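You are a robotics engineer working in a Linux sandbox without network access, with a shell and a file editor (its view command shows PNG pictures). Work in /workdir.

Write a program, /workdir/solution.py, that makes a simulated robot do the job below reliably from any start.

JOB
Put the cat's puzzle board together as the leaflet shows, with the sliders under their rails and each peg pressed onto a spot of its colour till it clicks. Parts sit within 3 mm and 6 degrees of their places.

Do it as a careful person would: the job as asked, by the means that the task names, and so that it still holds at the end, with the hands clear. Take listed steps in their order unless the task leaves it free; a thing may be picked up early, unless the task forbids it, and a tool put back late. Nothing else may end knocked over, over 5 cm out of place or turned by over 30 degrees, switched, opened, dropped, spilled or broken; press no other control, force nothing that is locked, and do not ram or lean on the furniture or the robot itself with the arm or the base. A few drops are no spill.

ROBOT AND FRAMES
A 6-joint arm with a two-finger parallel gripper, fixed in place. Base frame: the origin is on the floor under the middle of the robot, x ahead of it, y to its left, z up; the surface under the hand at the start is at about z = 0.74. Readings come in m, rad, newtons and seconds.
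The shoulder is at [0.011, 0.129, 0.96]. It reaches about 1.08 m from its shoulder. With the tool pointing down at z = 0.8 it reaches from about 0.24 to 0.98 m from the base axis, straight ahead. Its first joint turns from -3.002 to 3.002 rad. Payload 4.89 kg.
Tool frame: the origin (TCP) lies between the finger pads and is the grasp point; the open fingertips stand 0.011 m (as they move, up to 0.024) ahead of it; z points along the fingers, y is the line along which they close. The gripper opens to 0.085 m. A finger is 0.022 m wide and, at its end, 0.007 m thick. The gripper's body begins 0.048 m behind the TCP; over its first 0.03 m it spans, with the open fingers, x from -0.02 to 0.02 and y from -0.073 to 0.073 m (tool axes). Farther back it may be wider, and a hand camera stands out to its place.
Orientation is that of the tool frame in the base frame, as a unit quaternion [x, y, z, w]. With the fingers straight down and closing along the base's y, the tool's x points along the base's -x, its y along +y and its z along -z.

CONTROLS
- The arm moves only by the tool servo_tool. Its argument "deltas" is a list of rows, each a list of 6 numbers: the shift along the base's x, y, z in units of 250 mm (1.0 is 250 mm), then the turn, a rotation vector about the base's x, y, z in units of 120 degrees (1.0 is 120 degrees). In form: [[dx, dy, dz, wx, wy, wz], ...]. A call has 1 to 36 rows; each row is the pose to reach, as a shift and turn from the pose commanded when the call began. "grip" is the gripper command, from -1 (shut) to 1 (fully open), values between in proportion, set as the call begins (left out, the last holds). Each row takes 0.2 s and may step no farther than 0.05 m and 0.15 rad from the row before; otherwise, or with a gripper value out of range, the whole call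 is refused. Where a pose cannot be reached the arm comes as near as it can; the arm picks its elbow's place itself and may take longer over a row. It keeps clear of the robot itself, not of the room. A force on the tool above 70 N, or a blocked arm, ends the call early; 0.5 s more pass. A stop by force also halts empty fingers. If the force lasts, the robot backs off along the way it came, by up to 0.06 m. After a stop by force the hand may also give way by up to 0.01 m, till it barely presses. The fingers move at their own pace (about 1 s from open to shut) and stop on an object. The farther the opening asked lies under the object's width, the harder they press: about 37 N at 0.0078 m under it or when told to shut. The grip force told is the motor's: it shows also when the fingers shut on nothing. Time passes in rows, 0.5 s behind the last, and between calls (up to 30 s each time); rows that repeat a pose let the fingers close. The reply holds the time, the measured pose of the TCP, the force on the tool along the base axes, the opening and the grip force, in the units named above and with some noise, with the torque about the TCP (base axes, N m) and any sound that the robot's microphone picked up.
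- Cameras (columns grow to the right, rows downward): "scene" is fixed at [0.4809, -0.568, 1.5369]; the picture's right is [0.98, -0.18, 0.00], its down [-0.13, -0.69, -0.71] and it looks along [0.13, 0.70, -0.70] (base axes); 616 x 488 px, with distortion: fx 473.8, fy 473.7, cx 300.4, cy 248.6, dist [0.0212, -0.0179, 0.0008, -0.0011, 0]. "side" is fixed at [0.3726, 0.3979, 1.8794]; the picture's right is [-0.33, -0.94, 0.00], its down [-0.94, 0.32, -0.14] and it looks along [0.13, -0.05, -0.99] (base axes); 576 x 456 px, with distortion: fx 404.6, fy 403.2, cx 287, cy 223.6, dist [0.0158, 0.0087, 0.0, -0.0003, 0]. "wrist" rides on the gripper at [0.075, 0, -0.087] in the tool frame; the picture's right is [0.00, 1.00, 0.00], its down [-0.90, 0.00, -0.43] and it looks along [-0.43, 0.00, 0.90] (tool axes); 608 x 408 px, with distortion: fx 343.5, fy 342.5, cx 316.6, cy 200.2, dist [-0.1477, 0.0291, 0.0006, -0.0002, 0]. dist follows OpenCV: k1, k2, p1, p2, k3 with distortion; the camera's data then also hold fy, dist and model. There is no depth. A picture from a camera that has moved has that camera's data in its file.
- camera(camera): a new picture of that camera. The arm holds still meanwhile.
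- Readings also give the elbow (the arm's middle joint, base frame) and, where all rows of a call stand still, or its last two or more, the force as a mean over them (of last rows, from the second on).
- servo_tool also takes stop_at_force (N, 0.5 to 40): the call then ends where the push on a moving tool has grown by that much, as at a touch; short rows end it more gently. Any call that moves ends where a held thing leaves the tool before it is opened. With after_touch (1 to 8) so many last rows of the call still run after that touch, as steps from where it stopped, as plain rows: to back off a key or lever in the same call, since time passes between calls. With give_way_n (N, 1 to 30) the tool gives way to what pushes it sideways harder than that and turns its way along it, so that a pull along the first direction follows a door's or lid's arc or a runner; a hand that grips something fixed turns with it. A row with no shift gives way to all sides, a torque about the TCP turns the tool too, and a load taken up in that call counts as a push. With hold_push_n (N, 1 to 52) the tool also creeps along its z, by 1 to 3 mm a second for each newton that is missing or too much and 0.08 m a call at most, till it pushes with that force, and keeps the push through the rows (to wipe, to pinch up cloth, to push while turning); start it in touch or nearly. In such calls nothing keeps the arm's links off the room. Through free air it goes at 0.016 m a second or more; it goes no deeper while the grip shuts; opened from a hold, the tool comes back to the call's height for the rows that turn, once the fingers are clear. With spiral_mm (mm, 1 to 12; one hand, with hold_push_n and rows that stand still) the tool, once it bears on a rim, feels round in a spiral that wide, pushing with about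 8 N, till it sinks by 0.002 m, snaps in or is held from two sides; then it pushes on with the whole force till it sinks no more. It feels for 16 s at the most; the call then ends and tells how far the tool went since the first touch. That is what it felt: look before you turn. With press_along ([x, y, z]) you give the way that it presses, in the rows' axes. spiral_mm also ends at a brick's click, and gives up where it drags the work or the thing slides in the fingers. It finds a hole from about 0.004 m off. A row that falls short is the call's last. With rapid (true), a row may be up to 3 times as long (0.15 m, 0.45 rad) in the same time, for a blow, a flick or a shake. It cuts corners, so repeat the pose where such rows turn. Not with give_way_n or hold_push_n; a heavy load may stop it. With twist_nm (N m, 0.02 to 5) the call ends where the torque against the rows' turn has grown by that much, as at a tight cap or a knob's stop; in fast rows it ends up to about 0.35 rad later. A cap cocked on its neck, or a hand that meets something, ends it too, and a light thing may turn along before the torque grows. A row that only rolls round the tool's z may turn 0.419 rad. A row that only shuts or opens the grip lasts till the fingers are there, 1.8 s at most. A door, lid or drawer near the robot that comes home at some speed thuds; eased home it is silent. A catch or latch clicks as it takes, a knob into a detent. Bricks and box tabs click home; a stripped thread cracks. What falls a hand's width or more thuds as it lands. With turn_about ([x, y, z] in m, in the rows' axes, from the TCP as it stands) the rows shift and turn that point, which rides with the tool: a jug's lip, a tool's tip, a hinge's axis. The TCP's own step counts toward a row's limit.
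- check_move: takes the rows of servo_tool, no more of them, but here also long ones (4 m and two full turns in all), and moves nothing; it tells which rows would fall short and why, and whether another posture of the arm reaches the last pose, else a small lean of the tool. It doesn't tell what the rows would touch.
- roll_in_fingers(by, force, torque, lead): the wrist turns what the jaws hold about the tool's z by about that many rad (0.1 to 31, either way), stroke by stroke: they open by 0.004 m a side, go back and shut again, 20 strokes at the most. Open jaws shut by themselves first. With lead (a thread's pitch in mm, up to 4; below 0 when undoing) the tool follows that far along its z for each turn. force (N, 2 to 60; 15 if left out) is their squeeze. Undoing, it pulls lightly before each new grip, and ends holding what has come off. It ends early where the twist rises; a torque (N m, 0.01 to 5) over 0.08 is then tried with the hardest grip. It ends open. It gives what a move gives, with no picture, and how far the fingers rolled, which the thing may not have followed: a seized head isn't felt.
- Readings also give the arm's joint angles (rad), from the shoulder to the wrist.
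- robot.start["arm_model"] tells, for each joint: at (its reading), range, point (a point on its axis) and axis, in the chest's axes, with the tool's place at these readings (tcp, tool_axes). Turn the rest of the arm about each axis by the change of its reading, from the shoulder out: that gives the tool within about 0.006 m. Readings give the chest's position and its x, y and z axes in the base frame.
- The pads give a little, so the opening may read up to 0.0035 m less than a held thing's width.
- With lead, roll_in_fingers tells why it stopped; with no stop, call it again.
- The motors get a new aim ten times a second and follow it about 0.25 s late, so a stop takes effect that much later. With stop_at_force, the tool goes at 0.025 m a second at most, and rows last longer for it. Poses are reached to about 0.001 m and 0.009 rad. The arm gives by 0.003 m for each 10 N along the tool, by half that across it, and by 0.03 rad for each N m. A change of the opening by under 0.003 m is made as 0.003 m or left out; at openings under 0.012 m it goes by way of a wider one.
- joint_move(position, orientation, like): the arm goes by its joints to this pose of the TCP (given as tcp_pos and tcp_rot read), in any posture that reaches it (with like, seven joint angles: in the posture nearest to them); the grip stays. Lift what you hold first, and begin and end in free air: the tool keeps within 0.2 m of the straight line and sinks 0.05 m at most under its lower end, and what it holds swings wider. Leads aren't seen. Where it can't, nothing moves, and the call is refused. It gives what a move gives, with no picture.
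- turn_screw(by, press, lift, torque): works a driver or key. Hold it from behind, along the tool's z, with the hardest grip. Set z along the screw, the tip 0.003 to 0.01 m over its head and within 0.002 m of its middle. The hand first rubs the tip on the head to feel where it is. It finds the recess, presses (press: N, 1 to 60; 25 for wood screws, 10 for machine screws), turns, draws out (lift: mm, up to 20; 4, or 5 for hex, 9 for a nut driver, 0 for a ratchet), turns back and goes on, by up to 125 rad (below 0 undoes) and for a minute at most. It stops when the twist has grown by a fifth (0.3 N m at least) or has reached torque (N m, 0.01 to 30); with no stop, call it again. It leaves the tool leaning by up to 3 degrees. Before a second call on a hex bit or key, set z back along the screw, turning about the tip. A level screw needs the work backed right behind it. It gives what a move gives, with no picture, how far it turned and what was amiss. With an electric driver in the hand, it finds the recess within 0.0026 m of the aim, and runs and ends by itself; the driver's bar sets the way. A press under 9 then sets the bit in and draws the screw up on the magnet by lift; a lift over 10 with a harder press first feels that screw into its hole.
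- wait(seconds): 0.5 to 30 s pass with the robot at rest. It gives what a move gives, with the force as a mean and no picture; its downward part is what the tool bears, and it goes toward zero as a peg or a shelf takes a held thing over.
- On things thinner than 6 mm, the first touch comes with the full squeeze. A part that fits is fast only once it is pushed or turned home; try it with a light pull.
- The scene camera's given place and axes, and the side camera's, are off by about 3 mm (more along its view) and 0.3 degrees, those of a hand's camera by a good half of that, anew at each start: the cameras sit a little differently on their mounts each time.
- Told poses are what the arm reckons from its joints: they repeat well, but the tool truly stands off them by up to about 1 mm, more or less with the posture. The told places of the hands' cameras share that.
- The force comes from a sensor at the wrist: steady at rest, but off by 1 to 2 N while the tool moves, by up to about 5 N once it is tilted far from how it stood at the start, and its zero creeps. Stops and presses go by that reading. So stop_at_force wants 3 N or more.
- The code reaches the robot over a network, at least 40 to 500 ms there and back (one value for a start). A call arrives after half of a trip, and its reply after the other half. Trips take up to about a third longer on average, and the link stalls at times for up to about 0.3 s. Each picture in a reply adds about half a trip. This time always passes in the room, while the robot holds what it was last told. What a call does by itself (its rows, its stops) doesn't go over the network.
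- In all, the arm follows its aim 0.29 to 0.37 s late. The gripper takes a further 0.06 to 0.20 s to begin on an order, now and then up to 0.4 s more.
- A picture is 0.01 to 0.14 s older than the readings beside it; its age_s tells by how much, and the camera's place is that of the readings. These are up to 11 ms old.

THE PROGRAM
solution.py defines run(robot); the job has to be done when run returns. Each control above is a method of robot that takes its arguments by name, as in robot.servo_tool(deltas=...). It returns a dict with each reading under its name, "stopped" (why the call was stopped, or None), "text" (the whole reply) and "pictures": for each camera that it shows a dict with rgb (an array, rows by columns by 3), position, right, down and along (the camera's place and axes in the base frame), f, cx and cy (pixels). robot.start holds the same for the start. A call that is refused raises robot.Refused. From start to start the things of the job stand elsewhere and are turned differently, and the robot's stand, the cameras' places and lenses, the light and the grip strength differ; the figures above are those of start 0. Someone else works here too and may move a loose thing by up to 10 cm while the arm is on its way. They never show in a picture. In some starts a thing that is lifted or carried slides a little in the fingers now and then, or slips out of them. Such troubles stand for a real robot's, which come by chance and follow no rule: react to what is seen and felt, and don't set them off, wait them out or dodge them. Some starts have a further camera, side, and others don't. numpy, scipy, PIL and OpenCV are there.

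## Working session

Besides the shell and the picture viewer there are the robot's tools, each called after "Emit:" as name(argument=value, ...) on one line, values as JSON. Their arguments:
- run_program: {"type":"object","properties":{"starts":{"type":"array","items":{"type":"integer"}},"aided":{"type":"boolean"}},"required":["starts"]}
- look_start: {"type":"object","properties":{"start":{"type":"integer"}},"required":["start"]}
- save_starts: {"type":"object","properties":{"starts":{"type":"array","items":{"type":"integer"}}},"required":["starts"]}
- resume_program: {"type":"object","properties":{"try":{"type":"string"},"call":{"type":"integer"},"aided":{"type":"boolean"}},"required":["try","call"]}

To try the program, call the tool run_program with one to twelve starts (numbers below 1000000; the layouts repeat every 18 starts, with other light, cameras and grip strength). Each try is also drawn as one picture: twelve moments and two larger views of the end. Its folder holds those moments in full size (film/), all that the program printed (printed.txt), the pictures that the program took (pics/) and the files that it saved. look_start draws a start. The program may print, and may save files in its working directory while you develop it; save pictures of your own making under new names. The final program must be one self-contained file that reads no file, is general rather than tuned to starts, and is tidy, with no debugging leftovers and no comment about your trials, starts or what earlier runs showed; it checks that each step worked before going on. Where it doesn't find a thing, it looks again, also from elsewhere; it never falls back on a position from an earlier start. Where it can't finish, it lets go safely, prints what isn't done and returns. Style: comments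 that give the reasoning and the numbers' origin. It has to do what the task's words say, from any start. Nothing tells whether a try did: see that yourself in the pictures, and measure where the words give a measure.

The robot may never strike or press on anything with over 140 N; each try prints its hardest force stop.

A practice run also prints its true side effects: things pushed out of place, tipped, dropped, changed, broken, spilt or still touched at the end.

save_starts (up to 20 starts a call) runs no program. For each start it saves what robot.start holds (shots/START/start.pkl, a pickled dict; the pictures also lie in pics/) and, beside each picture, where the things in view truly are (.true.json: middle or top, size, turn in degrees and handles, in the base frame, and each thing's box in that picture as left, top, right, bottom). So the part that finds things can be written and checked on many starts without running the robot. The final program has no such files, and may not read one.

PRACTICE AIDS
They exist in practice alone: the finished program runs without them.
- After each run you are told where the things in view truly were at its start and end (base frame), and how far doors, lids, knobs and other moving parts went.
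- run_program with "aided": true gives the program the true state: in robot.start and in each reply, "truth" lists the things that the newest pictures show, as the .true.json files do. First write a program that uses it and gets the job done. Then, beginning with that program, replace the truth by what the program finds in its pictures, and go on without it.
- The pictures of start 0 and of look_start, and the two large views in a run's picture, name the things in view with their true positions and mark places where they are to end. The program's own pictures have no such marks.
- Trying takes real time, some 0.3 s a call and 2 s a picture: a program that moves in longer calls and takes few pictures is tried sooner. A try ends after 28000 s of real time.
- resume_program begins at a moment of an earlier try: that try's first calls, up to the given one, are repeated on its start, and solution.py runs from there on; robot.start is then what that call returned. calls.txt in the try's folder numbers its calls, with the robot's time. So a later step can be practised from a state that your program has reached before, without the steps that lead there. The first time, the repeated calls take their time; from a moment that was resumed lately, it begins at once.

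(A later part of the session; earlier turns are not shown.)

```bash
cd /workdir/dev; cat src/a_geometry.py src/b_shapes.py
```

```text
from collections import Counter, namedtuple
from functools import lru_cache
from itertools import product

import cv2
import numpy as np
from scipy.ndimage import distance_transform_edt, maximum_filter1d
from scipy.optimize import least_squares
from scipy.spatial import ConvexHull
from scipy.spatial.transform import Rotation

MM = 0.001
DEG = np.pi / 180
EX, EY, EZ = np.eye(3)
TABLE = 0.74  # height of the table top, given with the task


class Trouble(Exception):
    """A step did not work out; the caller looks again and decides anew."""


# ---------------------------------------------------------------- poses

def unit(v):
    v = np.asarray(v, float)
    return v / np.maximum(np.linalg.norm(v, axis=-1, keepdims=True), 1e-12)


def turn(vector):
    return Rotation.from_rotvec(vector).as_matrix()


def pose(place=(0, 0, 0), axes=np.eye(3)):
    T = np.eye(4)
    T[:3, :3], T[:3, 3] = axes, place
    return T


def inverse(T):
    return pose(-T[:3, :3].T @ T[:3, 3], T[:3, :3].T)


def apply(T, points):
    """Points through one pose, or through each of a stack of poses."""
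    if np.ndim(points) == 1:
        return T[..., :3, :3] @ points + T[..., :3, 3]
    return points @ np.swapaxes(T[..., :3, :3], -1, -2) + T[..., None, :3, 3]


def shifted(T, by):
    T = T.copy()
    T[..., :3, 3] += by
    return T


def turned(T, vector, about):
    R = turn(vector)
    return pose(about - R @ about, R) @ T


def turn_between(A, B):
    """Rotation vector, in base axes, that takes pose A's axes to pose B's."""
    return Rotation.from_matrix(B[:3, :3] @ A[:3, :3].T).as_rotvec()


def swing_to(a, b):
    """Rotation vector of the shortest turn from direction a to direction b."""
    axis = np.cross(a, b)
    if np.linalg.norm(axis) < 1e-9:
        axis = np.cross(a, EX if abs(a[0]) < 0.9 else EY)
    return unit(axis) * np.arccos(np.clip(a @ b, -1, 1))


def blend(A, B, share):
    return pose(A[:3, 3] + share * (B[:3, 3] - A[:3, 3]), turn(share * turn_between(A, B)) @ A[:3, :3])


def heading(angle):
    return np.array([np.cos(angle), np.sin(angle), 0.0])


# ---------------------------------------------------------------- colours
# Colours are told apart by log(red / green) and log(blue / green), counted from the table's own
# green, which takes out the camera's colour cast. Each runs from a pale to a deep end; the ends
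# were read off hand-camera pictures. Neutral ones are split by brightness afterwards.

(UNSEEN, BENCH, WOOD, BROWN, WHITE, GREY, BLACK, CLAY,
 RED, YELLOW, BLUE, TEAL, ORANGE, GREEN, PURPLE) = range(15)
HUES = {
    BENCH: ((0.04, 0.03), (-0.20, 0.0)), WHITE: ((0.17, 0.12), (0.26, 0.24)),
    WOOD: ((0.26, 0.0), (0.48, -0.33)), BROWN: ((0.40, 0.10), (0.70, -0.24)),
    CLAY: ((0.88, -0.27), (1.05, -0.40)), RED: ((1.05, 0.14), (2.0, 0.05)),
    YELLOW: ((0.28, -0.75), (0.45, -2.5)), ORANGE: ((0.58, -0.70), (0.90, -0.95)),
    BLUE: ((-0.18, 0.50), (-0.70, 1.05)), TEAL: ((-0.75, 0.11), (-1.5, 0.13)),
    GREEN: ((-0.28, -0.25), (-0.90, -0.85)), PURPLE: ((0.52, 0.56), (1.0, 1.3))}
HUE_SPAN, HUE_STEP = 2.5, 0.01


def hue_chart():
    """The nearest colour for each cell of a grid over the two log ratios."""
    steps = np.arange(-HUE_SPAN, HUE_SPAN, HUE_STEP) + HUE_STEP / 2
    grid = np.stack(np.meshgrid(steps, steps, indexing="ij"), -1)
    distances = []
    for pale, deep in np.array(list(HUES.values())):
        share = np.clip((grid - pale) @ (deep - pale) / np.sum((deep - pale) ** 2), 0, 1)
        distances.append(np.linalg.norm(grid - pale - share[..., None] * (deep - pale), axis=-1))
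    return np.array(list(HUES), np.uint8)[np.argmin(distances, 0)]


HUE_CHART = hue_chart()


# ---------------------------------------------------------------- shapes
# All sizes are in mm and were measured in close-ups by the hand camera. A shape is a union of
# convex pieces, each given by its corners; a part's origin is the middle of its foot, z is up.

def lathe(*profile, sides=32):
    """Round piece from (radius, height) pairs."""
    a = np.arange(sides) * 2 * np.pi / sides
    return np.vstack([np.c_[r * np.cos(a), r * np.sin(a), np.full(sides, z)] for r, z in profile]) * MM


def block(xs, ys, zs):
    return np.array([(x, y, z) for x in xs for y in ys for z in zs], float) * MM


def slab(xs, outline):
    """Piece that has the same (y, z) outline at both x."""
    return np.array([(x, y, z) for x in xs for y, z in outline], float) * MM


def skin(pieces, gap):
    """Points on the faces of convex pieces, about `gap` apart."""
    points = []
    for piece in pieces:
        for a, b, c in piece[ConvexHull(piece).simplices]:
            n = int(max(np.linalg.norm(b - a), np.linalg.norm(c - a), np.linalg.norm(c - b)) / gap * 1.5) + 1
            i, j = np.triu_indices(n + 1)
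            points.append(a + np.outer(i / n, b - a) + np.outer((n - j) / n, c - a))
    points = np.vstack(points)
    return points[np.unique(np.round(points / gap), axis=0, return_index=True)[1]]


def walls(pieces):
    """Per piece the planes (normal, offset) of its faces."""
    planes = [ConvexHull(piece).equations for piece in pieces]
    return [p[np.unique(np.round(p, 4), axis=0, return_index=True)[1]] for p in planes]


def distance_to(planes, points):
    """Distance of each point from a shape, below 0 inside; it errs on the short side at corners."""
    return np.min([(points @ p[:, :3].T + p[:, 3]).max(-1) for p in planes], 0)


class Kind:
    """What is known of one sort of part.

    rests: turns (axis, degrees) from upright to each way it can lie on a flat top, upright first.
    holds: where the jaws can take it, as a height on its axis and the line along which they close.
    flips: turns about its middle that leave it looking the same; round parts also spin about z.
    squat: whether it falls back on its foot when let go at a slant of 40 degrees.
    """

    def __init__(self, name, colours, pieces, rests, holds, flips=(), spins=False, squat=False):
        self.name, self.colours, self.pieces, self.holds = name, colours, pieces, holds
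        self.spins, self.squat = spins, squat
        self.corners = np.vstack(pieces)
        self.height = self.corners[:, 2].max()
        self.middle = EZ * self.height / 2
        self.radius = np.linalg.norm(self.corners - self.middle, axis=1).max()
        self.skin = skin(pieces, 2 * MM)
        self.planes = walls(pieces)
        self.rests = [turn(axis * angle * DEG) for axis, angle in [(EZ, 0), *rests]]
        self.alike = np.array([turned(pose(axes=turn(EZ * spin * DEG)), flip, self.middle)
                               for flip in [np.zeros(3), *flips] for spin in range(0, 360 if spins else 1, 15)])
        # Probes lie a little inside the skin, so that they show the part's colour from any side.
        spread = self.skin[np.linspace(0, len(self.skin) - 1, 48).astype(int)]
        self.probes = spread + 2 * MM * unit(self.skin.mean(0) - spread)
        self.own = np.isin(np.arange(PURPLE + 1), colours)

    def headings(self, axes, degrees):
        """These axes, turned about the vertical in steps, as far as that makes a difference."""
        if self.spins and abs(axes[2, 2]) > 0.99:
            return [axes]
        return [turn(EZ * angle * DEG) @ axes for angle in range(0, 360, degrees)]

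    def lying(self, axes, spot):
        """Pose with these axes, the middle over the spot and the lowest corner level with it."""
        T = pose(spot - axes @ self.middle, axes)
        T[2, 3] = spot[2] - (self.corners @ axes[2]).min()
        return T


def slider(colour_name, colour):
    plate = np.vstack([block((-25, 25), (-16, 16), (0, 5.5)), block((-21, 21), (-20, 20), (0, 5.5))])
    holds = [(19, heading(angle * DEG)) for angle in range(0, 180, 15)] + [(3, EX), (3, EY)]
    return Kind(colour_name + " slider", [colour], [plate, lathe((9.6, 5), (9.6, 22.5), (7.5, 25.6))],
                [(EX, 120), (EY, 129), (EX, 180)], holds, flips=[EZ * np.pi], squat=True)


def peg(name, colour, height, lean, holds):
    shape = lathe((11, 0), (11, 12), (8, height - 5), (6.1, height - 2), (3, height), sides=24)
    # Where a lying peg is hard to get at, the jaws may also close on it askew, or on its two ends.
    lying = turn(EY * lean * DEG)
    askew = [(11, heading(angle * DEG) @ lying) for angle in (55, 70, 110, 125)] + [(height / 2, lying[0])]
    return Kind(name, [colour], [shape], [(EY, lean)], [(z, EY) for z in holds] + askew, spins=True)


def drum(colour_name, colour):
    pieces = [lathe((19.2, -32.9), (22, -31.3), (22, 31.3), (19.2, 32.9), sides=6),
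              lathe((3.3, -39.4), (3.3, 39.4), sides=8)]
    flips = [(Rotation.from_rotvec(EX * k * 60 * DEG) * Rotation.from_rotvec(EZ * j * np.pi)).as_rotvec()
             for k in range(6) for j in range(2)]
    return Kind(colour_name + " drum", [colour], [p[:, [2, 0, 1]] + EZ * 19.05 * MM for p in pieces], [],
                [(19, EY), (19, EX)], flips[1:])


HORN = np.array([(4.7, 70), (4.7, 79), (8.2, 85), (15, 85), (21.8, 75.5), (21.8, 70)])
SLIDERS = [slider("red", RED), slider("yellow", YELLOW), slider("blue", BLUE)]
PIN = Kind("stop pin", [BLACK, GREY], [lathe((8.2, 0), (9, 1.2), (9, 40.8), (7.8, 42))], [(EY, 90)],
           [(36, EY), (28, EY), (21, EY)], flips=[EX * np.pi], spins=True)
PEGS = [peg("teal peg", TEAL, 34, 100, (11.5, 14)), peg("orange peg", ORANGE, 58, 94, (14, 22))]
UPRIGHT = Kind("upright", [BROWN], [block((-6.9, 6.9), (-21.8, 21.8), (0, 70)), slab((-6.9, 6.9), HORN),
                                    slab((-6.9, 6.9), HORN * (-1, 1))], [(EY, 90), (EX, 90)],
               list(product((62, 45), (EX, EY))), flips=[EZ * np.pi])
DRUMS = [drum("purple", PURPLE), drum("green", GREEN)]
CUP = Kind("cup", [WHITE, GREY], [lathe((22, 0), (23, 1.5), (23, 36))], [(EY, 90), (EX, 180)],
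           [(28, EY), (18, EY)], spins=True)
COVER = Kind("cover", [BROWN], [lathe((19, 0), (19, 6)), lathe((25, 6), (25, 9.6)),
                                lathe((9.6, 9), (9.6, 26.7), (7.3, 29.8))], [(EY, 130), (EX, 180)],
             [(22, EY), (8, EY)], spins=True, squat=True)
KINDS = [*SLIDERS, PIN, *PEGS, UPRIGHT, *DRUMS, CUP, COVER]

# The board's origin is the middle of its underside; x runs towards the cup wells and y towards
# the slots for the uprights.
BOARD_TOP = 24
HOLE_DEPTH = 17  # of the slots, the wells and the pin's hole
TRACK_Y, MOUTH_X, PIN_X = -64, 60, 48
STUDS = [(-135 + 37 * i, 2) for i in range(6)]  # orange spots at even i, teal ones at odd i
STUD_HEIGHT = 9
SLOTS = [(-128 + 82 * i, 64) for i in range(3)]
WELLS = [(118, 62), (118, -2)]
RAILS = [block((-156, MOUTH_X), ys, (BOARD_TOP, 35)) for ys in ((-94, -79), (-49, -34))]
BOARD = [block((-160, 160), (-100, 100), (0, BOARD_TOP)), *RAILS, block((-156, -144), (-79, -49), (BOARD_TOP, 32)),
         *[block((x - 3, x + 3), (y - 3, y + 3), (BOARD_TOP, BOARD_TOP + STUD_HEIGHT)) for x, y in STUDS]]
BOARD_SKIN, BOARD_PLANES = skin(BOARD, 2.5 * MM), walls(BOARD)
RINGS = [*[(well, 23.6) for well in WELLS], ((PIN_X, TRACK_Y), 9.2), *[(stud, 8.75) for stud in STUDS]]  # holes, spots
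# Whatever on the board isn't pale wood, and so could be taken for a part.
MARKS = [*BOARD[1:], *[lathe((radius, BOARD_TOP)) + np.r_[centre, 0] * MM for centre, radius in RINGS],
         *[block((x - 7, x + 7), (y - 22, y + 22), (BOARD_TOP,)) for x, y in SLOTS]]


class Place:
    """Where a part belongs. `way` is the shift (mm) from there back to where it enters its hole or track."""

    def __init__(self, kind, x, y, z, way):
        self.kind, self.pose, self.way = kind, pose(np.array([x, y, BOARD_TOP + z]) * MM), np.array(way) * MM


# The leaflet's steps 2 to 11, in their order. Its view from above has the sliders side by side in
# the middle of their track, and the purple drum nearer to the cups.
PLACES = [*[Place(kind, -103.2 + 50.5 * i, TRACK_Y, 0, (193 - 50.5 * i, 0, 0)) for i, kind in enumerate(SLIDERS)],
          Place(PIN, PIN_X, TRACK_Y, -HOLE_DEPTH, (0, 0, HOLE_DEPTH)),
          *[Place(PEGS[1 - i % 2], *STUDS[i], 0, (0, 0, STUD_HEIGHT)) for i in (1, 3, 5, 0, 2, 4)],
          *[Place(UPRIGHT, *slot, -HOLE_DEPTH, (0, 0, HOLE_DEPTH)) for slot in SLOTS],
          *[Place(kind, SLOTS[1 - i][0] + 41, SLOTS[0][1], 37, (0, 0, 35)) for i, kind in enumerate(DRUMS)],
          *[Place(CUP, *well, -HOLE_DEPTH, (0, 0, HOLE_DEPTH)) for well in WELLS],
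          *[Place(COVER, *well, 13, (0, 0, 6)) for well in WELLS]]


def board_edges():
    """Points on the edges in the board's top face, and the ways from the pale wood across them."""
    points, ways = [], []

    def line(a, b, way):
        for p in np.linspace(a, b, int(np.linalg.norm(np.subtract(a, b)) / 4) + 2):
            points.append(p)
            ways.append(way)

    line((-156, 100.1), (156, 100.1), (0, 1))
    line((66, -100.1), (156, -100.1), (0, -1))
    line((160.1, -96), (160.1, 96), (1, 0))
    line((-160.1, -26), (-160.1, 96), (-1, 0))
    for x, y in SLOTS:
        for s in (-1, 1):
            line((x - 4.5, y + 22.2 * s), (x + 4.5, y + 22.2 * s), (0, -s))
            line((x + 7.1 * s, y - 19), (x + 7.1 * s, y + 19), (-s, 0))
    for centre, radius in RINGS:
        for a in np.linspace(0, 2 * np.pi, int(radius * 1.7), endpoint=False):
            points.append(centre + radius * heading(a)[:2])
            ways.append(-heading(a)[:2])
    return np.c_[points, np.full(len(points), BOARD_TOP)] * MM, np.c_[ways, np.zeros(len(ways))]


BOARD_EDGES, BOARD_EDGE_WAYS = board_edges()

# The leaflet is an A3 card that leans back by 30 degrees on a stand; its origin is the middle of
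# its lower edge, and x points to its back.
LEAFLET = [np.vstack([block((0, 185), (-210, 210), (0,)), block((149, 160), (-210, 210), (257,))])]
LEAFLET_SKIN, LEAFLET_PLANES = skin(LEAFLET, 5 * MM), walls(LEAFLET)


# ---------------------------------------------------------------- the hand

OPEN = 0.085
LENS = np.array([0.075, 0, -0.0868])  # the hand camera in the tool frame, given with the task
LENS_AXES = Rotation.from_matrix(np.array([[0, 1, 0], [-0.9025, 0, -0.4308], [-0.4308, 0, 0.9025]]).T).as_matrix()


def tip_lead(opening):
    """How far the fingertips stand ahead of the TCP: they swing on links 57.5 mm long, which
    gives the task's 11 mm when open and 24 mm when shut."""
    return np.sqrt(0.0575 ** 2 - (opening / 2 - 0.0057) ** 2) - 0.033


@lru_cache(None)
def hand_shape(opening_mm):
    """Convex pieces of the hand in the tool frame (fingers first), and their planes."""
    h, tip = opening_mm / 2, tip_lead(opening_mm * MM) / MM
    finger = [block((-11, 11), (h, h + 7.5), (tip - 38, tip)),
              slab((-13, 13), [(h + 2, tip - 8), (h + 10.5, tip - 8), (h + 30, tip - 47), (h + 30, tip - 57),
                               (h + 2, tip - 52)]),
              slab((-19.5, 19.5), [(h + 3, tip - 39), (h + 13, tip - 41), (20, -82), (7, -76)]),
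              slab((-12, 12), [(h + 31, tip - 46), (h + 20, tip - 50), (25, -85), (68, -93), (67, -60)])]
    body = [block((-30, 30), (-38, 38), (-90, -64)), lathe((42, -300), (42, -84), sides=8),
            block((-15, 15), (-15, 15), (-28, 2)) @ LENS_AXES.T + LENS,
            np.vstack([block((72, 84), (-6, 6), (-112, -100)), block((35,), (-6, 6), (-140, -125))]),
            block((-60, -35), (-22, 22), (-132, -88))]
    pieces = [p * (1, side, 1) for p in finger for side in (1, -1)] + body
    return pieces, walls(pieces)


def hand(opening):
    return hand_shape(int(round(np.clip(opening, 0, OPEN) / MM)))
```

```bash
cd /workdir/dev; cat src/c_vision.py
```

```text
# ---------------------------------------------------------------- pictures

def disc(radius):
    return cv2.getStructuringElement(cv2.MORPH_ELLIPSE, (2 * radius + 1,) * 2)


class Camera:
    """What is learnt about one camera: its colour cast and how it really sits on its mount."""

    def __init__(self):
        self.cast = np.array([-0.22, -0.14, 4.85])  # the table's log ratios and log brightness
        self.mount = np.eye(4)

    def classify(self, rgb):
        logs = np.log(rgb + 6)  # the offset tames the grain in dark pixels
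        hue = np.dstack([logs[..., 0] - logs[..., 1], logs[..., 2] - logs[..., 1]])
        light = logs.mean(2)
        # Home in on the table's green from the side that faces away from the grey floor.
        hues, green = hue[::4, ::4].reshape(-1, 2), np.array([-0.35, -0.17])
        for radius in (0.25, 0.15, 0.1, 0.08):
            near = np.linalg.norm(hues - green, axis=1) < radius
            green = np.median(hues[near], 0) if near.any() else green
        if near.mean() > 0.08 and green[0] < -0.08:
            self.cast = np.r_[green, np.median(light[::4, ::4].ravel()[near])]
        cell = np.clip((hue - self.cast[:2] + HUE_SPAN) / HUE_STEP, 0, len(HUE_CHART) - 1).astype(int)
        labels = HUE_CHART[cell[..., 0], cell[..., 1]]
        level = self.cast[2]
        if near.mean() <= 0.08 and np.mean(labels == WOOD) > 0.2:
            level = np.percentile(light[labels == WOOD], 70) - 0.42  # pale wood is that much brighter
        # Dark faces take on the table's green by reflection: black looks like it, and brown like wood.
        labels[(labels == BENCH) & (light < level - 0.85)] = WHITE
        labels[(labels == WOOD) & (light < level - 0.25)] = BROWN
        # Where two colours blur into a third, a seam under 5 px wide forms; its sides share it out.
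        seam = cv2.erode(labels, disc(2)) != cv2.dilate(labels, disc(2))
        labels = labels[tuple(distance_transform_edt(seam, return_distances=False, return_indices=True))]
        neutral = labels == WHITE
        labels[neutral & (light < level - 0.15)] = GREY
        labels[neutral & (light < level - 0.85)] = BLACK
        return labels


class View:
    """One picture: its colours, the camera's geometry and, for the hand camera, the tool's pose."""

    def __init__(self, picture, camera, opening=None):
        self.camera, self.opening = camera, opening
        self.rgb = cv2.GaussianBlur(np.asarray(picture["rgb"], np.float32), (0, 0), 0.7)
        self.labels = camera.classify(self.rgb)
        axes = np.array([picture["right"], picture["down"], picture["along"]], float).T
        self.told = pose(picture["position"], Rotation.from_matrix(axes).as_matrix())
        self.focal = np.array([picture["f"], picture.get("fy", picture["f"])])
        self.centre = np.array([picture["cx"], picture["cy"]])
        self.dist = picture.get("dist", np.zeros(5))
        self.fingers = np.zeros(self.labels.shape, bool)
        if opening is not None:
            # The camera's told pose is steadier than the reading of the tool's turn.
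            self.tool = self.told @ inverse(pose(LENS, LENS_AXES))
            fingers = [apply(self.tool, piece[piece[:, 2] > -0.095]) for piece in hand(opening)[0][:8]]
            self.fingers = self.paint(fingers, grow=3)

    @property
    def eye(self):
        return self.told @ self.camera.mount

    def project(self, points, eye=None):
        eye = self.eye if eye is None else eye
        q = (points - eye[:3, 3]) @ eye[:3, :3]
        # The clip keeps the lens formula from folding far-off points back into the picture.
        x, y = (np.clip(q[..., k] / np.maximum(q[..., 2], 1e-3), -1.3, 1.3) for k in (0, 1))
        k1, k2, p1, p2, k3 = self.dist
        r = x * x + y * y
        gain = 1 + r * (k1 + r * (k2 + r * k3))
        return np.stack([x * gain + 2 * p1 * x * y + p2 * (r + 2 * x * x),
                         y * gain + 2 * p2 * x * y + p1 * (r + 2 * y * y)], -1) * self.focal + self.centre

    def pixel_size(self, point):
        return np.linalg.norm(point - self.told[:3, 3]) / self.focal[0]

    def read(self, image, pixels, outside=0):
        u, v = np.rint(pixels[..., 0]).astype(int), np.rint(pixels[..., 1]).astype(int)
        inside = (u >= 0) & (v >= 0) & (u < image.shape[1]) & (v < image.shape[0])
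        return np.where(inside, image[np.where(inside, v, 0), np.where(inside, u, 0)], outside)

    def shows(self, points, pixels):
        """Which points are in the picture and not behind a finger. The camera sits in the middle
        plane of the jaws, so nothing that lies between them is hidden by them."""
        seen = ~self.read(self.fingers, pixels, True)
        if self.opening is not None:
            between = np.abs(apply(inverse(self.tool), points)[..., 1]) < self.opening / 2 + 1.5 * MM
            seen |= between & (self.read(self.labels, pixels) != UNSEEN)
        return seen

    def hidden(self, points, solids):
        """Which points lie behind or deep in a solid; each solid is a pose and its pieces' planes."""
        behind = np.zeros(len(points), bool)
        for T, planes in solids:
            eye, ends = apply(inverse(T), self.eye[:3, 3]), apply(inverse(T), points)
            for p in planes:
                a, b = p[:, :3] @ eye + p[:, 3] + 0.7 * MM, ends @ p[:, :3].T + p[:, 3] + 0.7 * MM
                crossing = a / np.where(a == b, 1, a - b)  # share of the line of sight at which it meets each plane
                enter = np.where(a > 0, np.where(b < 0, crossing, np.inf), 0).max(1)
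                behind |= enter < np.where((a <= 0) & (b > 0), crossing, 1).min(1)
        return behind

    def colours_at(self, points):
        pixels = self.project(points)
        return np.where(self.read(self.fingers, pixels, True), UNSEEN, self.read(self.labels, pixels))

    def paint(self, pieces, grow=0):
        """Mask of the pixels that convex pieces (in the base frame) cover."""
        mask = np.zeros(self.labels.shape, np.uint8)
        for piece in pieces:
            hull = np.rint(cv2.convexHull(self.project(piece).astype(np.float32)) * 16).astype(np.int32)
            cv2.fillConvexPoly(mask, hull, 1, shift=4)
        return cv2.dilate(mask, disc(grow)) > 0

    def outline(self, pieces):
        """Points on the outline of convex pieces, every 2.5 px, with their outward normals in the picture."""
        rims = []
        for piece in pieces:
            pixels = self.project(piece)
            ring = cv2.convexHull(pixels.astype(np.float32), returnPoints=False)[:, 0]
            if len(ring) < 3:
                continue
            ring = np.r_[ring, ring[0]]
            sides = np.diff(pixels[ring], axis=0)
            rims.append((piece[ring], pixels[ring], unit(sides[:, ::-1] * (1, -1)), np.linalg.norm(sides, axis=1)))
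        points, normals = [np.zeros((0, 3))], [np.zeros((0, 2))]
        for k, (corners, _, ways, lengths) in enumerate(rims):
            ends = np.r_[0, np.cumsum(lengths)]
            at = np.arange(1, ends[-1], 2.5)
            side = np.searchsorted(ends, at) - 1
            share = ((at - ends[side]) / lengths[side])[:, None]
            spots = corners[side] * (1 - share) + corners[side + 1] * share
            pixels, free = self.project(spots), np.ones(len(at), bool)
            for _, rim, rim_ways, _ in rims[:k] + rims[k + 1:]:
                free &= (pixels @ rim_ways.T - np.sum(rim[:-1] * rim_ways, 1)).max(1) > 1
            free &= self.shows(spots, pixels)
            points.append(spots[free])
            normals.append(ways[side][free])
        return np.vstack(points), np.vstack(normals)

    def profiles(self, pixels, normals, offsets):
        """Colours along short lines through the pixels."""
        lines = (pixels[:, None] + normals[:, None] * offsets[..., None]).astype(np.float32)
        return cv2.remap(self.rgb, lines[..., 0], lines[..., 1], cv2.INTER_LINEAR, borderMode=cv2.BORDER_REPLICATE)


def steepest(values, offsets):
    """Where each profile (sampled every half pixel) falls most steeply, and by how much a pixel."""
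    fall = values[:, :-2] - values[:, 2:]
    k, rows = np.clip(fall.argmax(1), 1, fall.shape[1] - 2), np.arange(len(fall))
    a, b, c = fall[rows, k - 1], fall[rows, k], fall[rows, k + 1]
    fine = np.clip((a - c) / np.minimum(a - 2 * b + c, -1e-6) / 4, -0.5, 0.5)
    return np.broadcast_to(offsets, values.shape)[rows, k + 1] + fine, b


def part_edges(view, kind, solids, T, reach):
    """Outline points of a part at pose T, their normals, and how far out (px) the picture has the edge."""
    points, normals = view.outline([apply(T, piece) for piece in kind.pieces])
    seen = ~view.hidden(points, solids)
    points, normals = points[seen], normals[seen]
    if not len(points):
        return points, normals, np.zeros(0)
    pixels = view.project(points)
    steps = np.arange(-reach - 4, reach + 4) + 0.5
    labels = view.read(view.labels, pixels[:, None] + normals[:, None] * steps[:, None])
    own = np.c_[np.zeros(len(points)), np.cumsum(kind.own[labels], 1)]
    drop = 2 * own[:, 4:-4] - own[:, :-8] - own[:, 8:]  # own colour in the 4 px before, less the 4 px after
    places = np.arange(-reach, reach + 1)
    best = (drop - np.abs(places) / (reach + 1)).argmax(1)
    rows = np.arange(len(points))
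    found = (drop[rows, best] >= 3) & (labels[rows, best + 6] != UNSEEN)
    # The labels give the edge to a pixel or so; the blur between the two sides' colours gives the rest.
    offsets = places[best][:, None] + np.arange(-2.5, 3.6, 0.5)
    colours = view.profiles(pixels, normals, offsets)
    colours -= 0.5 * colours.mean(2, keepdims=True)  # hue counts more than brightness, which shadows change
    contrast = unit(colours[:, :2].mean(1) - colours[:, -2:].mean(1))
    out, _ = steepest(np.einsum("nkc,nc->nk", colours, contrast), offsets)
    return points, normals, np.where(found, out, np.nan)


def top_edges(view, covered, T, reach):
    """As part_edges, for the edges in the board's top; `covered` masks the parts in front of it."""
    points, ways = apply(T, BOARD_EDGES), BOARD_EDGE_WAYS @ T[:3, :3].T
    pixels = view.project(points)
    along = unit(view.project(points + MM * np.cross(EZ, ways)) - pixels)
    normals = along[:, ::-1] * (1, -1)
    normals *= np.sign(np.sum(normals * (view.project(points + MM * ways) - pixels), 1))[:, None]
    keep = ~np.any([view.read(covered | view.fingers, pixels + k * normals, True) for k in (-4, 0, 4)], 0)
    points, pixels, normals = points[keep], pixels[keep], normals[keep]
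    if not len(points):
        return points, normals, np.zeros(0)
    offsets = np.arange(-reach - 1, reach + 1.1, 0.5)
    out, fall = steepest(view.profiles(pixels, normals, offsets).mean(2), offsets)
    on_wood = view.read(view.labels, pixels + (out - 3)[:, None] * normals) == WOOD
    return points, normals, np.where((fall > 7) & on_wood, out, np.nan)


def fit_pose(T, views, edges, about, spread, axes=np.eye(3), reaches=(8, 5, 3)):
    """Moves a pose till the model's edges lie on those in the pictures.

    spread: how far off the pose may be, along and about `axes` through the model's point `about`.
    Returns the pose, the share of the visible edge points that agree within 1.3 px, and their number.
    """
    first, spread, agreement, count = T, np.asarray(spread, float), 0.0, 0
    for reach in reaches:
        found, count = [], 0
        for view in views:
            points, normals, out = edges(view, T, reach)
            ok, count = np.isfinite(out), count + len(out)
            if ok.any():
                aims = view.project(points[ok]) + normals[ok] * out[ok, None]
                found.append((view, apply(inverse(T), points[ok]), normals[ok], aims))
        if sum(len(f[1]) for f in found) < 6:
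            return first, 0.0, count
        for scale in (reach / 2, reach / 4, reach / 5):
            centre, rows, errors = apply(T, about), [], []
            for view, local, normals, aims in found:
                points = apply(T, local)
                pixels = view.project(points + np.vstack([np.zeros(3), np.eye(3) * 1e-4])[:, None])
                slope = np.sum((pixels[1:] - pixels[0]) * normals, -1).T / 1e-4
                rows.append(np.c_[slope @ axes, np.cross(points - centre, slope) @ axes] * spread)
                errors.append(np.sum((aims - pixels[0]) * normals, 1))
            rows, errors = np.vstack(rows), np.concatenate(errors)
            weighted = rows / (1 + (errors / scale) ** 2)[:, None]
            gone = np.r_[(centre - apply(first, about)) @ axes, turn_between(first, T) @ axes]
            step = np.linalg.solve(weighted.T @ rows + np.eye(6), weighted.T @ errors - gone / np.maximum(spread, 1e-3))
            agreement = np.sum(np.abs(errors - rows @ step) < 1.3) / max(count, 40)  # a few points prove little
            step *= spread
            T = shifted(turned(T, axes @ step[3:], centre), axes @ step[:3])
    return T, agreement, count


FLAT = np.array([20 * MM, 20 * MM, 0, 0, 0, 30 * DEG])  # a thing on a flat top only slides and spins
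FREE = np.array([15 * MM] * 3 + [20 * DEG] * 3)


def fit_part(kind, T, views, solids, spread=FLAT, **options):
    """The part's pose and the agreement, as from fit_pose; `solids` are the things that may hide it."""
    found, agreement, _ = fit_pose(T, views, lambda view, at, reach: part_edges(view, kind, solids, at, reach),
                                   kind.middle, spread, **options)
    if kind.spins:  # its spin can't be seen, so it stays as it was
        found = pose(found[:3, 3], turn(swing_to(T[:3, 2], found[:3, 2])) @ T[:3, :3])
    return found, agreement


def fit_board(T, views, in_front, **options):
    covered = {view: view.paint(in_front + [apply(T, piece) for piece in BOARD[1:]], grow=2) for view in views}
    return fit_pose(T, views, lambda view, at, reach: top_edges(view, covered[view], at, reach), np.zeros(3),
                    FLAT / 4, **options)


def calibrate(camera, board, views):
    """Finds how the hand camera really sits, from views of the board with the hand turned different
    ways. The task gives the size of that error: some 2 mm and 0.2 degrees."""
    def poses(x):
        return (shifted(turned(board, EZ * x[2] * DEG, board[:3, 3]), np.r_[x[:2], 0] * MM),
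                pose(x[3:6] * 2 * MM, turn(x[6:] * 0.2 * DEG)))

    def errors(x):
        T, mount = poses(x)
        return np.concatenate([np.sum((view.project(apply(T, local), view.told @ mount) - aims) * normals, 1)
                               for view, local, normals, aims in found] + [0.5 * x[3:]])

    x = np.zeros(9)
    for reach in (7, 4, 3):
        T, camera.mount = poses(x)
        found = []
        for view in views:
            covered = view.paint([apply(T, piece) for piece in BOARD[1:]], grow=2)
            points, normals, out = top_edges(view, covered, T, reach)
            ok = np.isfinite(out)
            found.append((view, apply(inverse(T), points[ok]), normals[ok],
                          view.project(points[ok]) + normals[ok] * out[ok, None]))
        x = least_squares(errors, x, loss="cauchy", f_scale=reach / 5, diff_step=None).x
    T, camera.mount = poses(x)
    return T
```

```bash
cd /workdir/dev; cat src/d_world.py
```

```text
# ---------------------------------------------------------------- what is where
# Maps cover all that the arm reaches ahead of it; their rows run along x, their columns along y.

MAP_CORNER, MAP_SPAN, CELL = np.array([0.2, -1.1]), np.array([1.2, 2.2]), 4 * MM
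FLOOR = np.stack(np.meshgrid(*[c + (np.arange(round(s / CELL)) + 0.5) * CELL for c, s in zip(MAP_CORNER, MAP_SPAN)],
                             [TABLE], indexing="ij"), -1)[:, :, 0]
FROM_BASE, REACH = np.linalg.norm(FLOOR[..., :2], axis=2), 1.13  # the shoulder's 1.08 m, counted from the base


def shares(labels, *colours):
    """Among the views that see a spot, the share that show one of these colours there."""
    return (np.isin(labels, colours).sum(0) / np.maximum((labels != UNSEEN).sum(0), 1)).astype(np.float32)


def largest_blob(mask):
    """The largest patch in a map, not counting what is thinner than three cells."""
    _, blobs = cv2.connectedComponents(cv2.morphologyEx(mask.astype(np.uint8), cv2.MORPH_OPEN, disc(1)))
    return blobs == 1 + np.bincount(blobs.ravel(), minlength=2)[1:].argmax()


def best_match(pattern, degrees):
    """Slides and turns a pattern over maps. pattern(x, y), in mm, lists (map, region, weight); the
    score is the weighted sum of each map's mean over its region. Returns the best score and pose."""
    steps = np.arange(-63, 64) * CELL / MM
    u, v = np.meshgrid(steps, steps, indexing="ij")
    best = (-np.inf, None)
    for angle in np.asarray(degrees) * DEG:
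        c, s = np.cos(angle), np.sin(angle)
        score = sum(cv2.filter2D(values, -1, region * np.float32(weight / region.sum()), borderType=cv2.BORDER_CONSTANT)
                    for values, region, weight in pattern(c * u + s * v, c * v - s * u))
        if score.max() > best[0]:
            best = score.max(), pose(FLOOR.reshape(-1, 3)[score.argmax()], turn(EZ * angle))
    return best


def find_board(views):
    """Rough pose of the board, or None: pale wood with dark rails along one side, on the green table."""
    labels = np.array([view.colours_at(FLOOR + EZ * BOARD_TOP * MM) for view in views])
    wood, brown, bench = shares(labels, WOOD), shares(labels, BROWN), shares(labels, BENCH)

    def pattern(x, y):
        top, around = (abs(x) < 160) & (abs(y) < 100), (abs(x) < 180) & (abs(y) < 120)
        track = (x > -156) & (x < MOUTH_X) & (abs(y - TRACK_Y) < 30)
        return [(wood - bench, top & ~track, 1), (brown, track & (abs(y - TRACK_Y) > 15), 0.5),
                (bench - wood, around & ~top, 1)]

    score, T = best_match(pattern, range(0, 360, 3))
    return T if score > 1.1 else None  # 2.5 would be a perfect match; a bare edge of a wooden top stays under 1


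def fit_new_part(kinds, spots, pictures, solids):
    """The part of one of these kinds that best explains its colour over some spots, or None.

    pictures: for each view its labels, less whatever is explained already.
    """
    own, views = kinds[0].own, list(pictures)
    worth = own - 2.0 * np.isin(np.arange(len(own)), (BENCH, WOOD))  # other colours may be things in front

    def areas(kind, T):
        pieces = [apply(T, piece) for piece in kind.pieces]
        return sum(np.bincount(labels[view.paint(pieces)], minlength=len(own)) * view.pixel_size(T[:3, 3]) ** 2
                   for view, labels in pictures.items())

    def best_fit(guesses, spread):
        fits = [(kind, *fit_part(kind, T, views, solids, spread)) for kind, T in guesses]
        return max(fits, key=lambda fit: fit[2] * max(areas(*fit[:2]) @ worth, 0))

    guesses = []
    for kind in kinds:
        for axes in kind.rests:
            poses = np.array([kind.lying(a, np.zeros(3)) for a in kind.headings(axes, 30)])
            points = apply(poses, kind.probes)[:, None] + spots[:, None]
            score = sum(worth[view.read(labels, view.project(points))].sum(-1) for view, labels in pictures.items())
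            guesses += [(kind, shifted(poses[k], spots[score[k].argmax()])) for k in np.argsort(-score.max(1))[:6]]
    guesses = sorted(guesses, key=lambda guess: -areas(*guess) @ worth)[:6]
    fit = best_fit(guesses, FLAT)
    if len(views) > 1 and fit[2] < 0.75:
        # It may lean on something; views from several sides tell.
        leaning = best_fit([best_fit(guesses, FREE)[:2]], FREE)
        fit = leaning if leaning[2] > fit[2] + 0.12 else fit
    kind, T, agreement = fit
    area = areas(kind, T)
    whole = any(np.mean(view.colours_at(apply(T, kind.probes)) != UNSEEN) > 0.9 for view in views)
    note("new", kind.name, T, agreement, area[own].sum() / max(area[1:].sum(), 1e-9), whole)
    return Part(kind, T) if whole and agreement > 0.6 and area[own].sum() > 0.6 * area[1:].sum() else None


class Part:
    def __init__(self, kind, T, place=None):
        self.kind, self.pose = kind, T
        self.place = place  # its place on the board, once it is there

    @property
    def pieces(self):
        return [apply(self.pose, piece) for piece in self.kind.pieces]

    @property
    def middle(self):
        return apply(self.pose, self.kind.middle)


class World:
    """The table, the board, the leaflet and the parts, as last seen."""

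    def __init__(self):
        self.board = self.leaflet = None
        self.parts = []
        self.held = None  # the one of them that is in the jaws
        self.table = np.zeros(FLOOR.shape[:2], bool)
        self.tall = np.zeros(FLOOR.shape[:2], bool)  # where things stand that don't belong to the job

    def pieces(self):
        return [piece for part in self.parts for piece in part.pieces]

    def solids(self, without=None):
        return [(self.board, BOARD_PLANES)] + [(part.pose, part.kind.planes) for part in self.parts if part is not without]

    def missing(self):
        return [kind for kind in KINDS
                if sum(part.kind is kind for part in self.parts) < sum(place.kind is kind for place in PLACES)]

    def open_places(self):
        return [place for place in PLACES if not any(part.place is place for part in self.parts)]

    def on_board(self, points):
        return distance_to(BOARD_PLANES[:1], apply(inverse(self.board), points) * (1, 1, 0) + EZ * MM) < 0

    def in_track(self, part):
        """Whether this is a slider that has got under the rails, so that it must not be lifted."""
        x, y, z = apply(inverse(self.board), part.pose[:3, 3]) / MM
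        return part.kind in SLIDERS and -160 < x < MOUTH_X + 26 and abs(y - TRACK_Y) < 6 and abs(z - BOARD_TOP) < 4

    def map_table(self, views):
        """Finds the table's outline, the leaflet and other tall things, from views all over the table."""
        labels = np.array([view.colours_at(FLOOR) for view in views])
        bare = cv2.morphologyEx((labels == BENCH).any(0).astype(np.uint8), cv2.MORPH_OPEN, disc(2))
        cells = np.argwhere(largest_blob(shares(labels, BENCH) > 0.6))[:, ::-1].astype(np.int32)
        self.table = cv2.fillConvexPoly(np.zeros_like(bare), cv2.convexHull(cells), 1) > 0
        frame = cv2.fillConvexPoly(np.zeros_like(bare), np.int32(cv2.boxPoints(cv2.minAreaRect(cells))), 1) > 0
        bench, paper = bare.astype(np.float32), shares(labels, WHITE, GREY)

        def pattern(x, y):
            band, card = (x > 0) & (x < 60), abs(y) < 210
            return [(paper - bench, band & card, 1), (bench, (x < 0) & (x > -30) & card, 1),
                    (bench, band & (y > 210) & (y < 240), 0.5), (bench, band & (y < -210) & (y > -240), 0.5)]

        score, T = best_match(pattern, range(-60, 61))
        self.leaflet = T if score > 2.1 else None  # 3 would be perfect; the table's edge before a wall gives 2
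        covered = frame & (bare == 0)
        for T, planes in (self.board, BOARD_PLANES), (self.leaflet, LEAFLET_PLANES):
            if T is not None:
                covered &= distance_to(planes, apply(inverse(T), FLOOR + EZ * MM)) > 10 * MM
        # No part covers a patch 7 cm across.
        self.tall = cv2.morphologyEx(covered.astype(np.uint8), cv2.MORPH_OPEN, disc(8)) > 0
        # The wall and other people's tables begin behind and beside this one.
        beyond = cv2.dilate(frame.astype(np.uint8), disc(25)) == 0
        self.tall |= beyond & (FLOOR[..., 0] > FLOOR[self.table][:, 0].min())

    def track_board(self, views):
        """The board is loose: pushes shift it a little, and someone may move it further."""
        T, agreement, count = fit_board(self.board, views, self.pieces())
        note("board", "", T, self.board, agreement, count)
        if count < 25:  # too little of it shows
            return
        if agreement < 0.4:
            rough = find_board(views) if len(views) > 1 else None
            if rough is not None:
                carried = [apply(rough @ inverse(self.board), piece) for part in self.parts if part.place for piece in part.pieces]
                T, agreement, _ = fit_board(rough, views, carried, reaches=(12, 8, 5, 3))
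            if agreement < 0.6:
                raise Trouble("the board is no longer where it was")
        if agreement >= 0.6:
            for part in self.parts:
                if part.place:
                    part.pose = T @ inverse(self.board) @ part.pose
            self.board = T

    def update(self, views):
        """Brings the board and the loose parts up to date with new pictures; someone may have moved them."""
        self.track_board(views)
        for part in [part for part in self.parts if not part.place and part is not self.held]:
            probes, solids = apply(part.pose, part.kind.probes), self.solids(without=part)
            seeing = [view for view in views if np.mean(view.colours_at(probes) != UNSEEN) > 0.7]
            near = [view for view in seeing if view.pixel_size(part.middle) < 0.9 * MM or len(seeing) > 1]
            if near:
                T, agreement = fit_part(part.kind, part.pose, near, solids)
                part.pose = T if agreement > 0.5 else part.pose
                probes = apply(part.pose, part.kind.probes)
            bare = [np.isin(view.colours_at(probes), (BENCH, WOOD)) & ~view.hidden(probes, solids) for view in seeing]
            if seeing and np.mean(bare) > 0.3:
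                note("gone", part.kind.name, part.pose, np.mean(bare))
                self.parts.remove(part)
        self.search(views)

    def measure(self, part, views):
        """Fits a part that should be in its place: its pose, the agreement and how far off its middle is."""
        seat = Part(part.kind, self.board @ part.place.pose)
        rolls = (0, 20, 40) if part.kind in DRUMS else (0,)  # a drum turns freely in its notches
        T, agreement = max((fit_part(part.kind, turned(seat.pose, seat.pose[:3, 0] * roll * DEG, seat.middle), views,
                                     self.solids(without=part), FREE / 4) for roll in rolls), key=lambda fit: fit[1])
        off = np.linalg.norm(apply(T, part.kind.middle) - seat.middle)
        note("judge", part.kind.name, inverse(self.board) @ T, inverse(self.board) @ seat.pose, agreement, off / MM)
        return T, agreement, off

    def confirm(self, part, views):
        """Keeps a part in its place only if close views show it there; if not, it counts as loose or lost."""
        T, agreement, off = self.measure(part, views)
        if agreement > 0.35 and off < 4 * MM:
            part.pose = T if part.kind in SLIDERS else self.board @ part.place.pose
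        elif agreement > 0.6:
            part.place, part.pose = None, T
        else:
            part.place = None
            self.parts.remove(part)

    def recheck(self, part, views):
        """Takes a part off its place only if the views show that it has left it."""
        probes, solids = apply(part.pose, part.kind.probes), self.solids(without=part)
        labels = np.array([np.where(view.hidden(probes, solids), UNSEEN, view.colours_at(probes)) for view in views])
        seen = labels != UNSEEN
        if len(views) < 2 or np.sum(seen.mean(1) > 0.3) < 2:
            return
        _, agreement, off = self.measure(part, views)
        note("share", round(part.kind.own[labels[seen]].mean(), 2))
        if part.kind.own[labels[seen]].mean() < 0.25 or (agreement > 0.6 and off > 6 * MM):
            self.parts.remove(part)

    def search(self, views):
        """Adds the parts that the pictures show and that aren't known yet."""
        leaflet = [] if self.leaflet is None else [apply(self.leaflet, LEAFLET[0])]
        table = self.table & ~self.tall & (FROM_BASE < REACH + 0.05)
        self.search_over(FLOOR, table, KINDS, views, leaflet + [apply(self.board, piece) for piece in BOARD[:4]])
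        if len(views) > 1:
            self.search_over(FLOOR + EZ * BOARD_TOP * MM, self.on_board(FLOOR), self.missing(), views,
                             [apply(self.board, piece) for piece in MARKS])

    def search_over(self, floor, area, wanted, views, scenery):
        pictures = {view: np.where(view.paint(self.pieces() + scenery, grow=2) | view.fingers, UNSEEN, view.labels)
                    for view in views}
        pixels = {view: view.project(floor[area] + EZ * 5 * MM) for view in views}
        for colours in dict.fromkeys(tuple(kind.colours) for kind in wanted[::-1]):  # a cup's grey inside is no pin
            kinds, untried = [kind for kind in wanted if tuple(kind.colours) == colours], area.astype(np.uint8)
            while True:
                labels = np.array([view.read(pictures[view], pixels[view]) for view in views])
                votes = untried.copy()
                votes[area] &= shares(labels, *colours) > 0.55
                blob = largest_blob(votes)
                if not blob.any():
                    break
                untried[blob] = 0
                seeing = {view: pictures[view] for view, row in zip(views, labels) if np.isin(row[blob[area]], colours).any()}
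                part = fit_new_part(kinds, floor[blob][::1 + blob.sum() // 200], seeing, self.solids())
                if part:
                    self.parts.append(part)
                    untried[blob] = 1  # the rest of the patch may be a second part
                    for view in views:
                        pictures[view][view.paint(part.pieces, grow=2)] = UNSEEN


class Relief:
    """The height of whatever stands on each square mm, spread sideways by three margins.

    What is above this relief can also come straight down from higher up.
    """
    TIGHT, ROOMY, WIDE = range(3)  # margins of 2, 8 and 48 mm: for fingers, for the hand, for the arm's links

    def __init__(self, world, without=None):
        def heights(points, cell):
            grid = np.zeros(np.rint(MAP_SPAN / cell).astype(int), np.int16)
            np.maximum.at(grid, self.cells(points, grid), np.rint((points[:, 2] - TABLE) / MM).astype(np.int16))
            return grid

        big = world.tall * np.int16(270)  # as high as the leaflet, the tallest thing about
        if world.leaflet is not None:
            big = np.maximum(big, heights(apply(world.leaflet, LEAFLET_SKIN), CELL))
        big = cv2.dilate(big, disc(1))
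        skins = [apply(part.pose, part.kind.skin) for part in world.parts if part not in (without, world.held)]
        fine = heights(np.vstack(skins + [np.zeros((0, 3)) if world.board is None else apply(world.board, BOARD_SKIN)]), MM)
        fine = np.maximum(fine, cv2.resize(big, fine.shape[::-1], interpolation=cv2.INTER_NEAREST))
        tight = cv2.dilate(fine, disc(2))
        self.maps = [tight, cv2.dilate(tight, disc(6)), cv2.dilate(tight[2::4, 2::4].copy(), disc(12))]

    @staticmethod
    def cells(points, grid):
        return tuple(np.clip((points[..., k] - MAP_CORNER[k]) * (n / MAP_SPAN[k]), 0, n - 1).astype(np.int32)
                     for k, n in enumerate(grid.shape))

    def headroom(self, points, margin):
        """How far the lowest of these points is above the relief."""
        grid = self.maps[margin]
        return (points[..., 2] - grid[self.cells(points, grid)] * MM).min(-1) - TABLE
```

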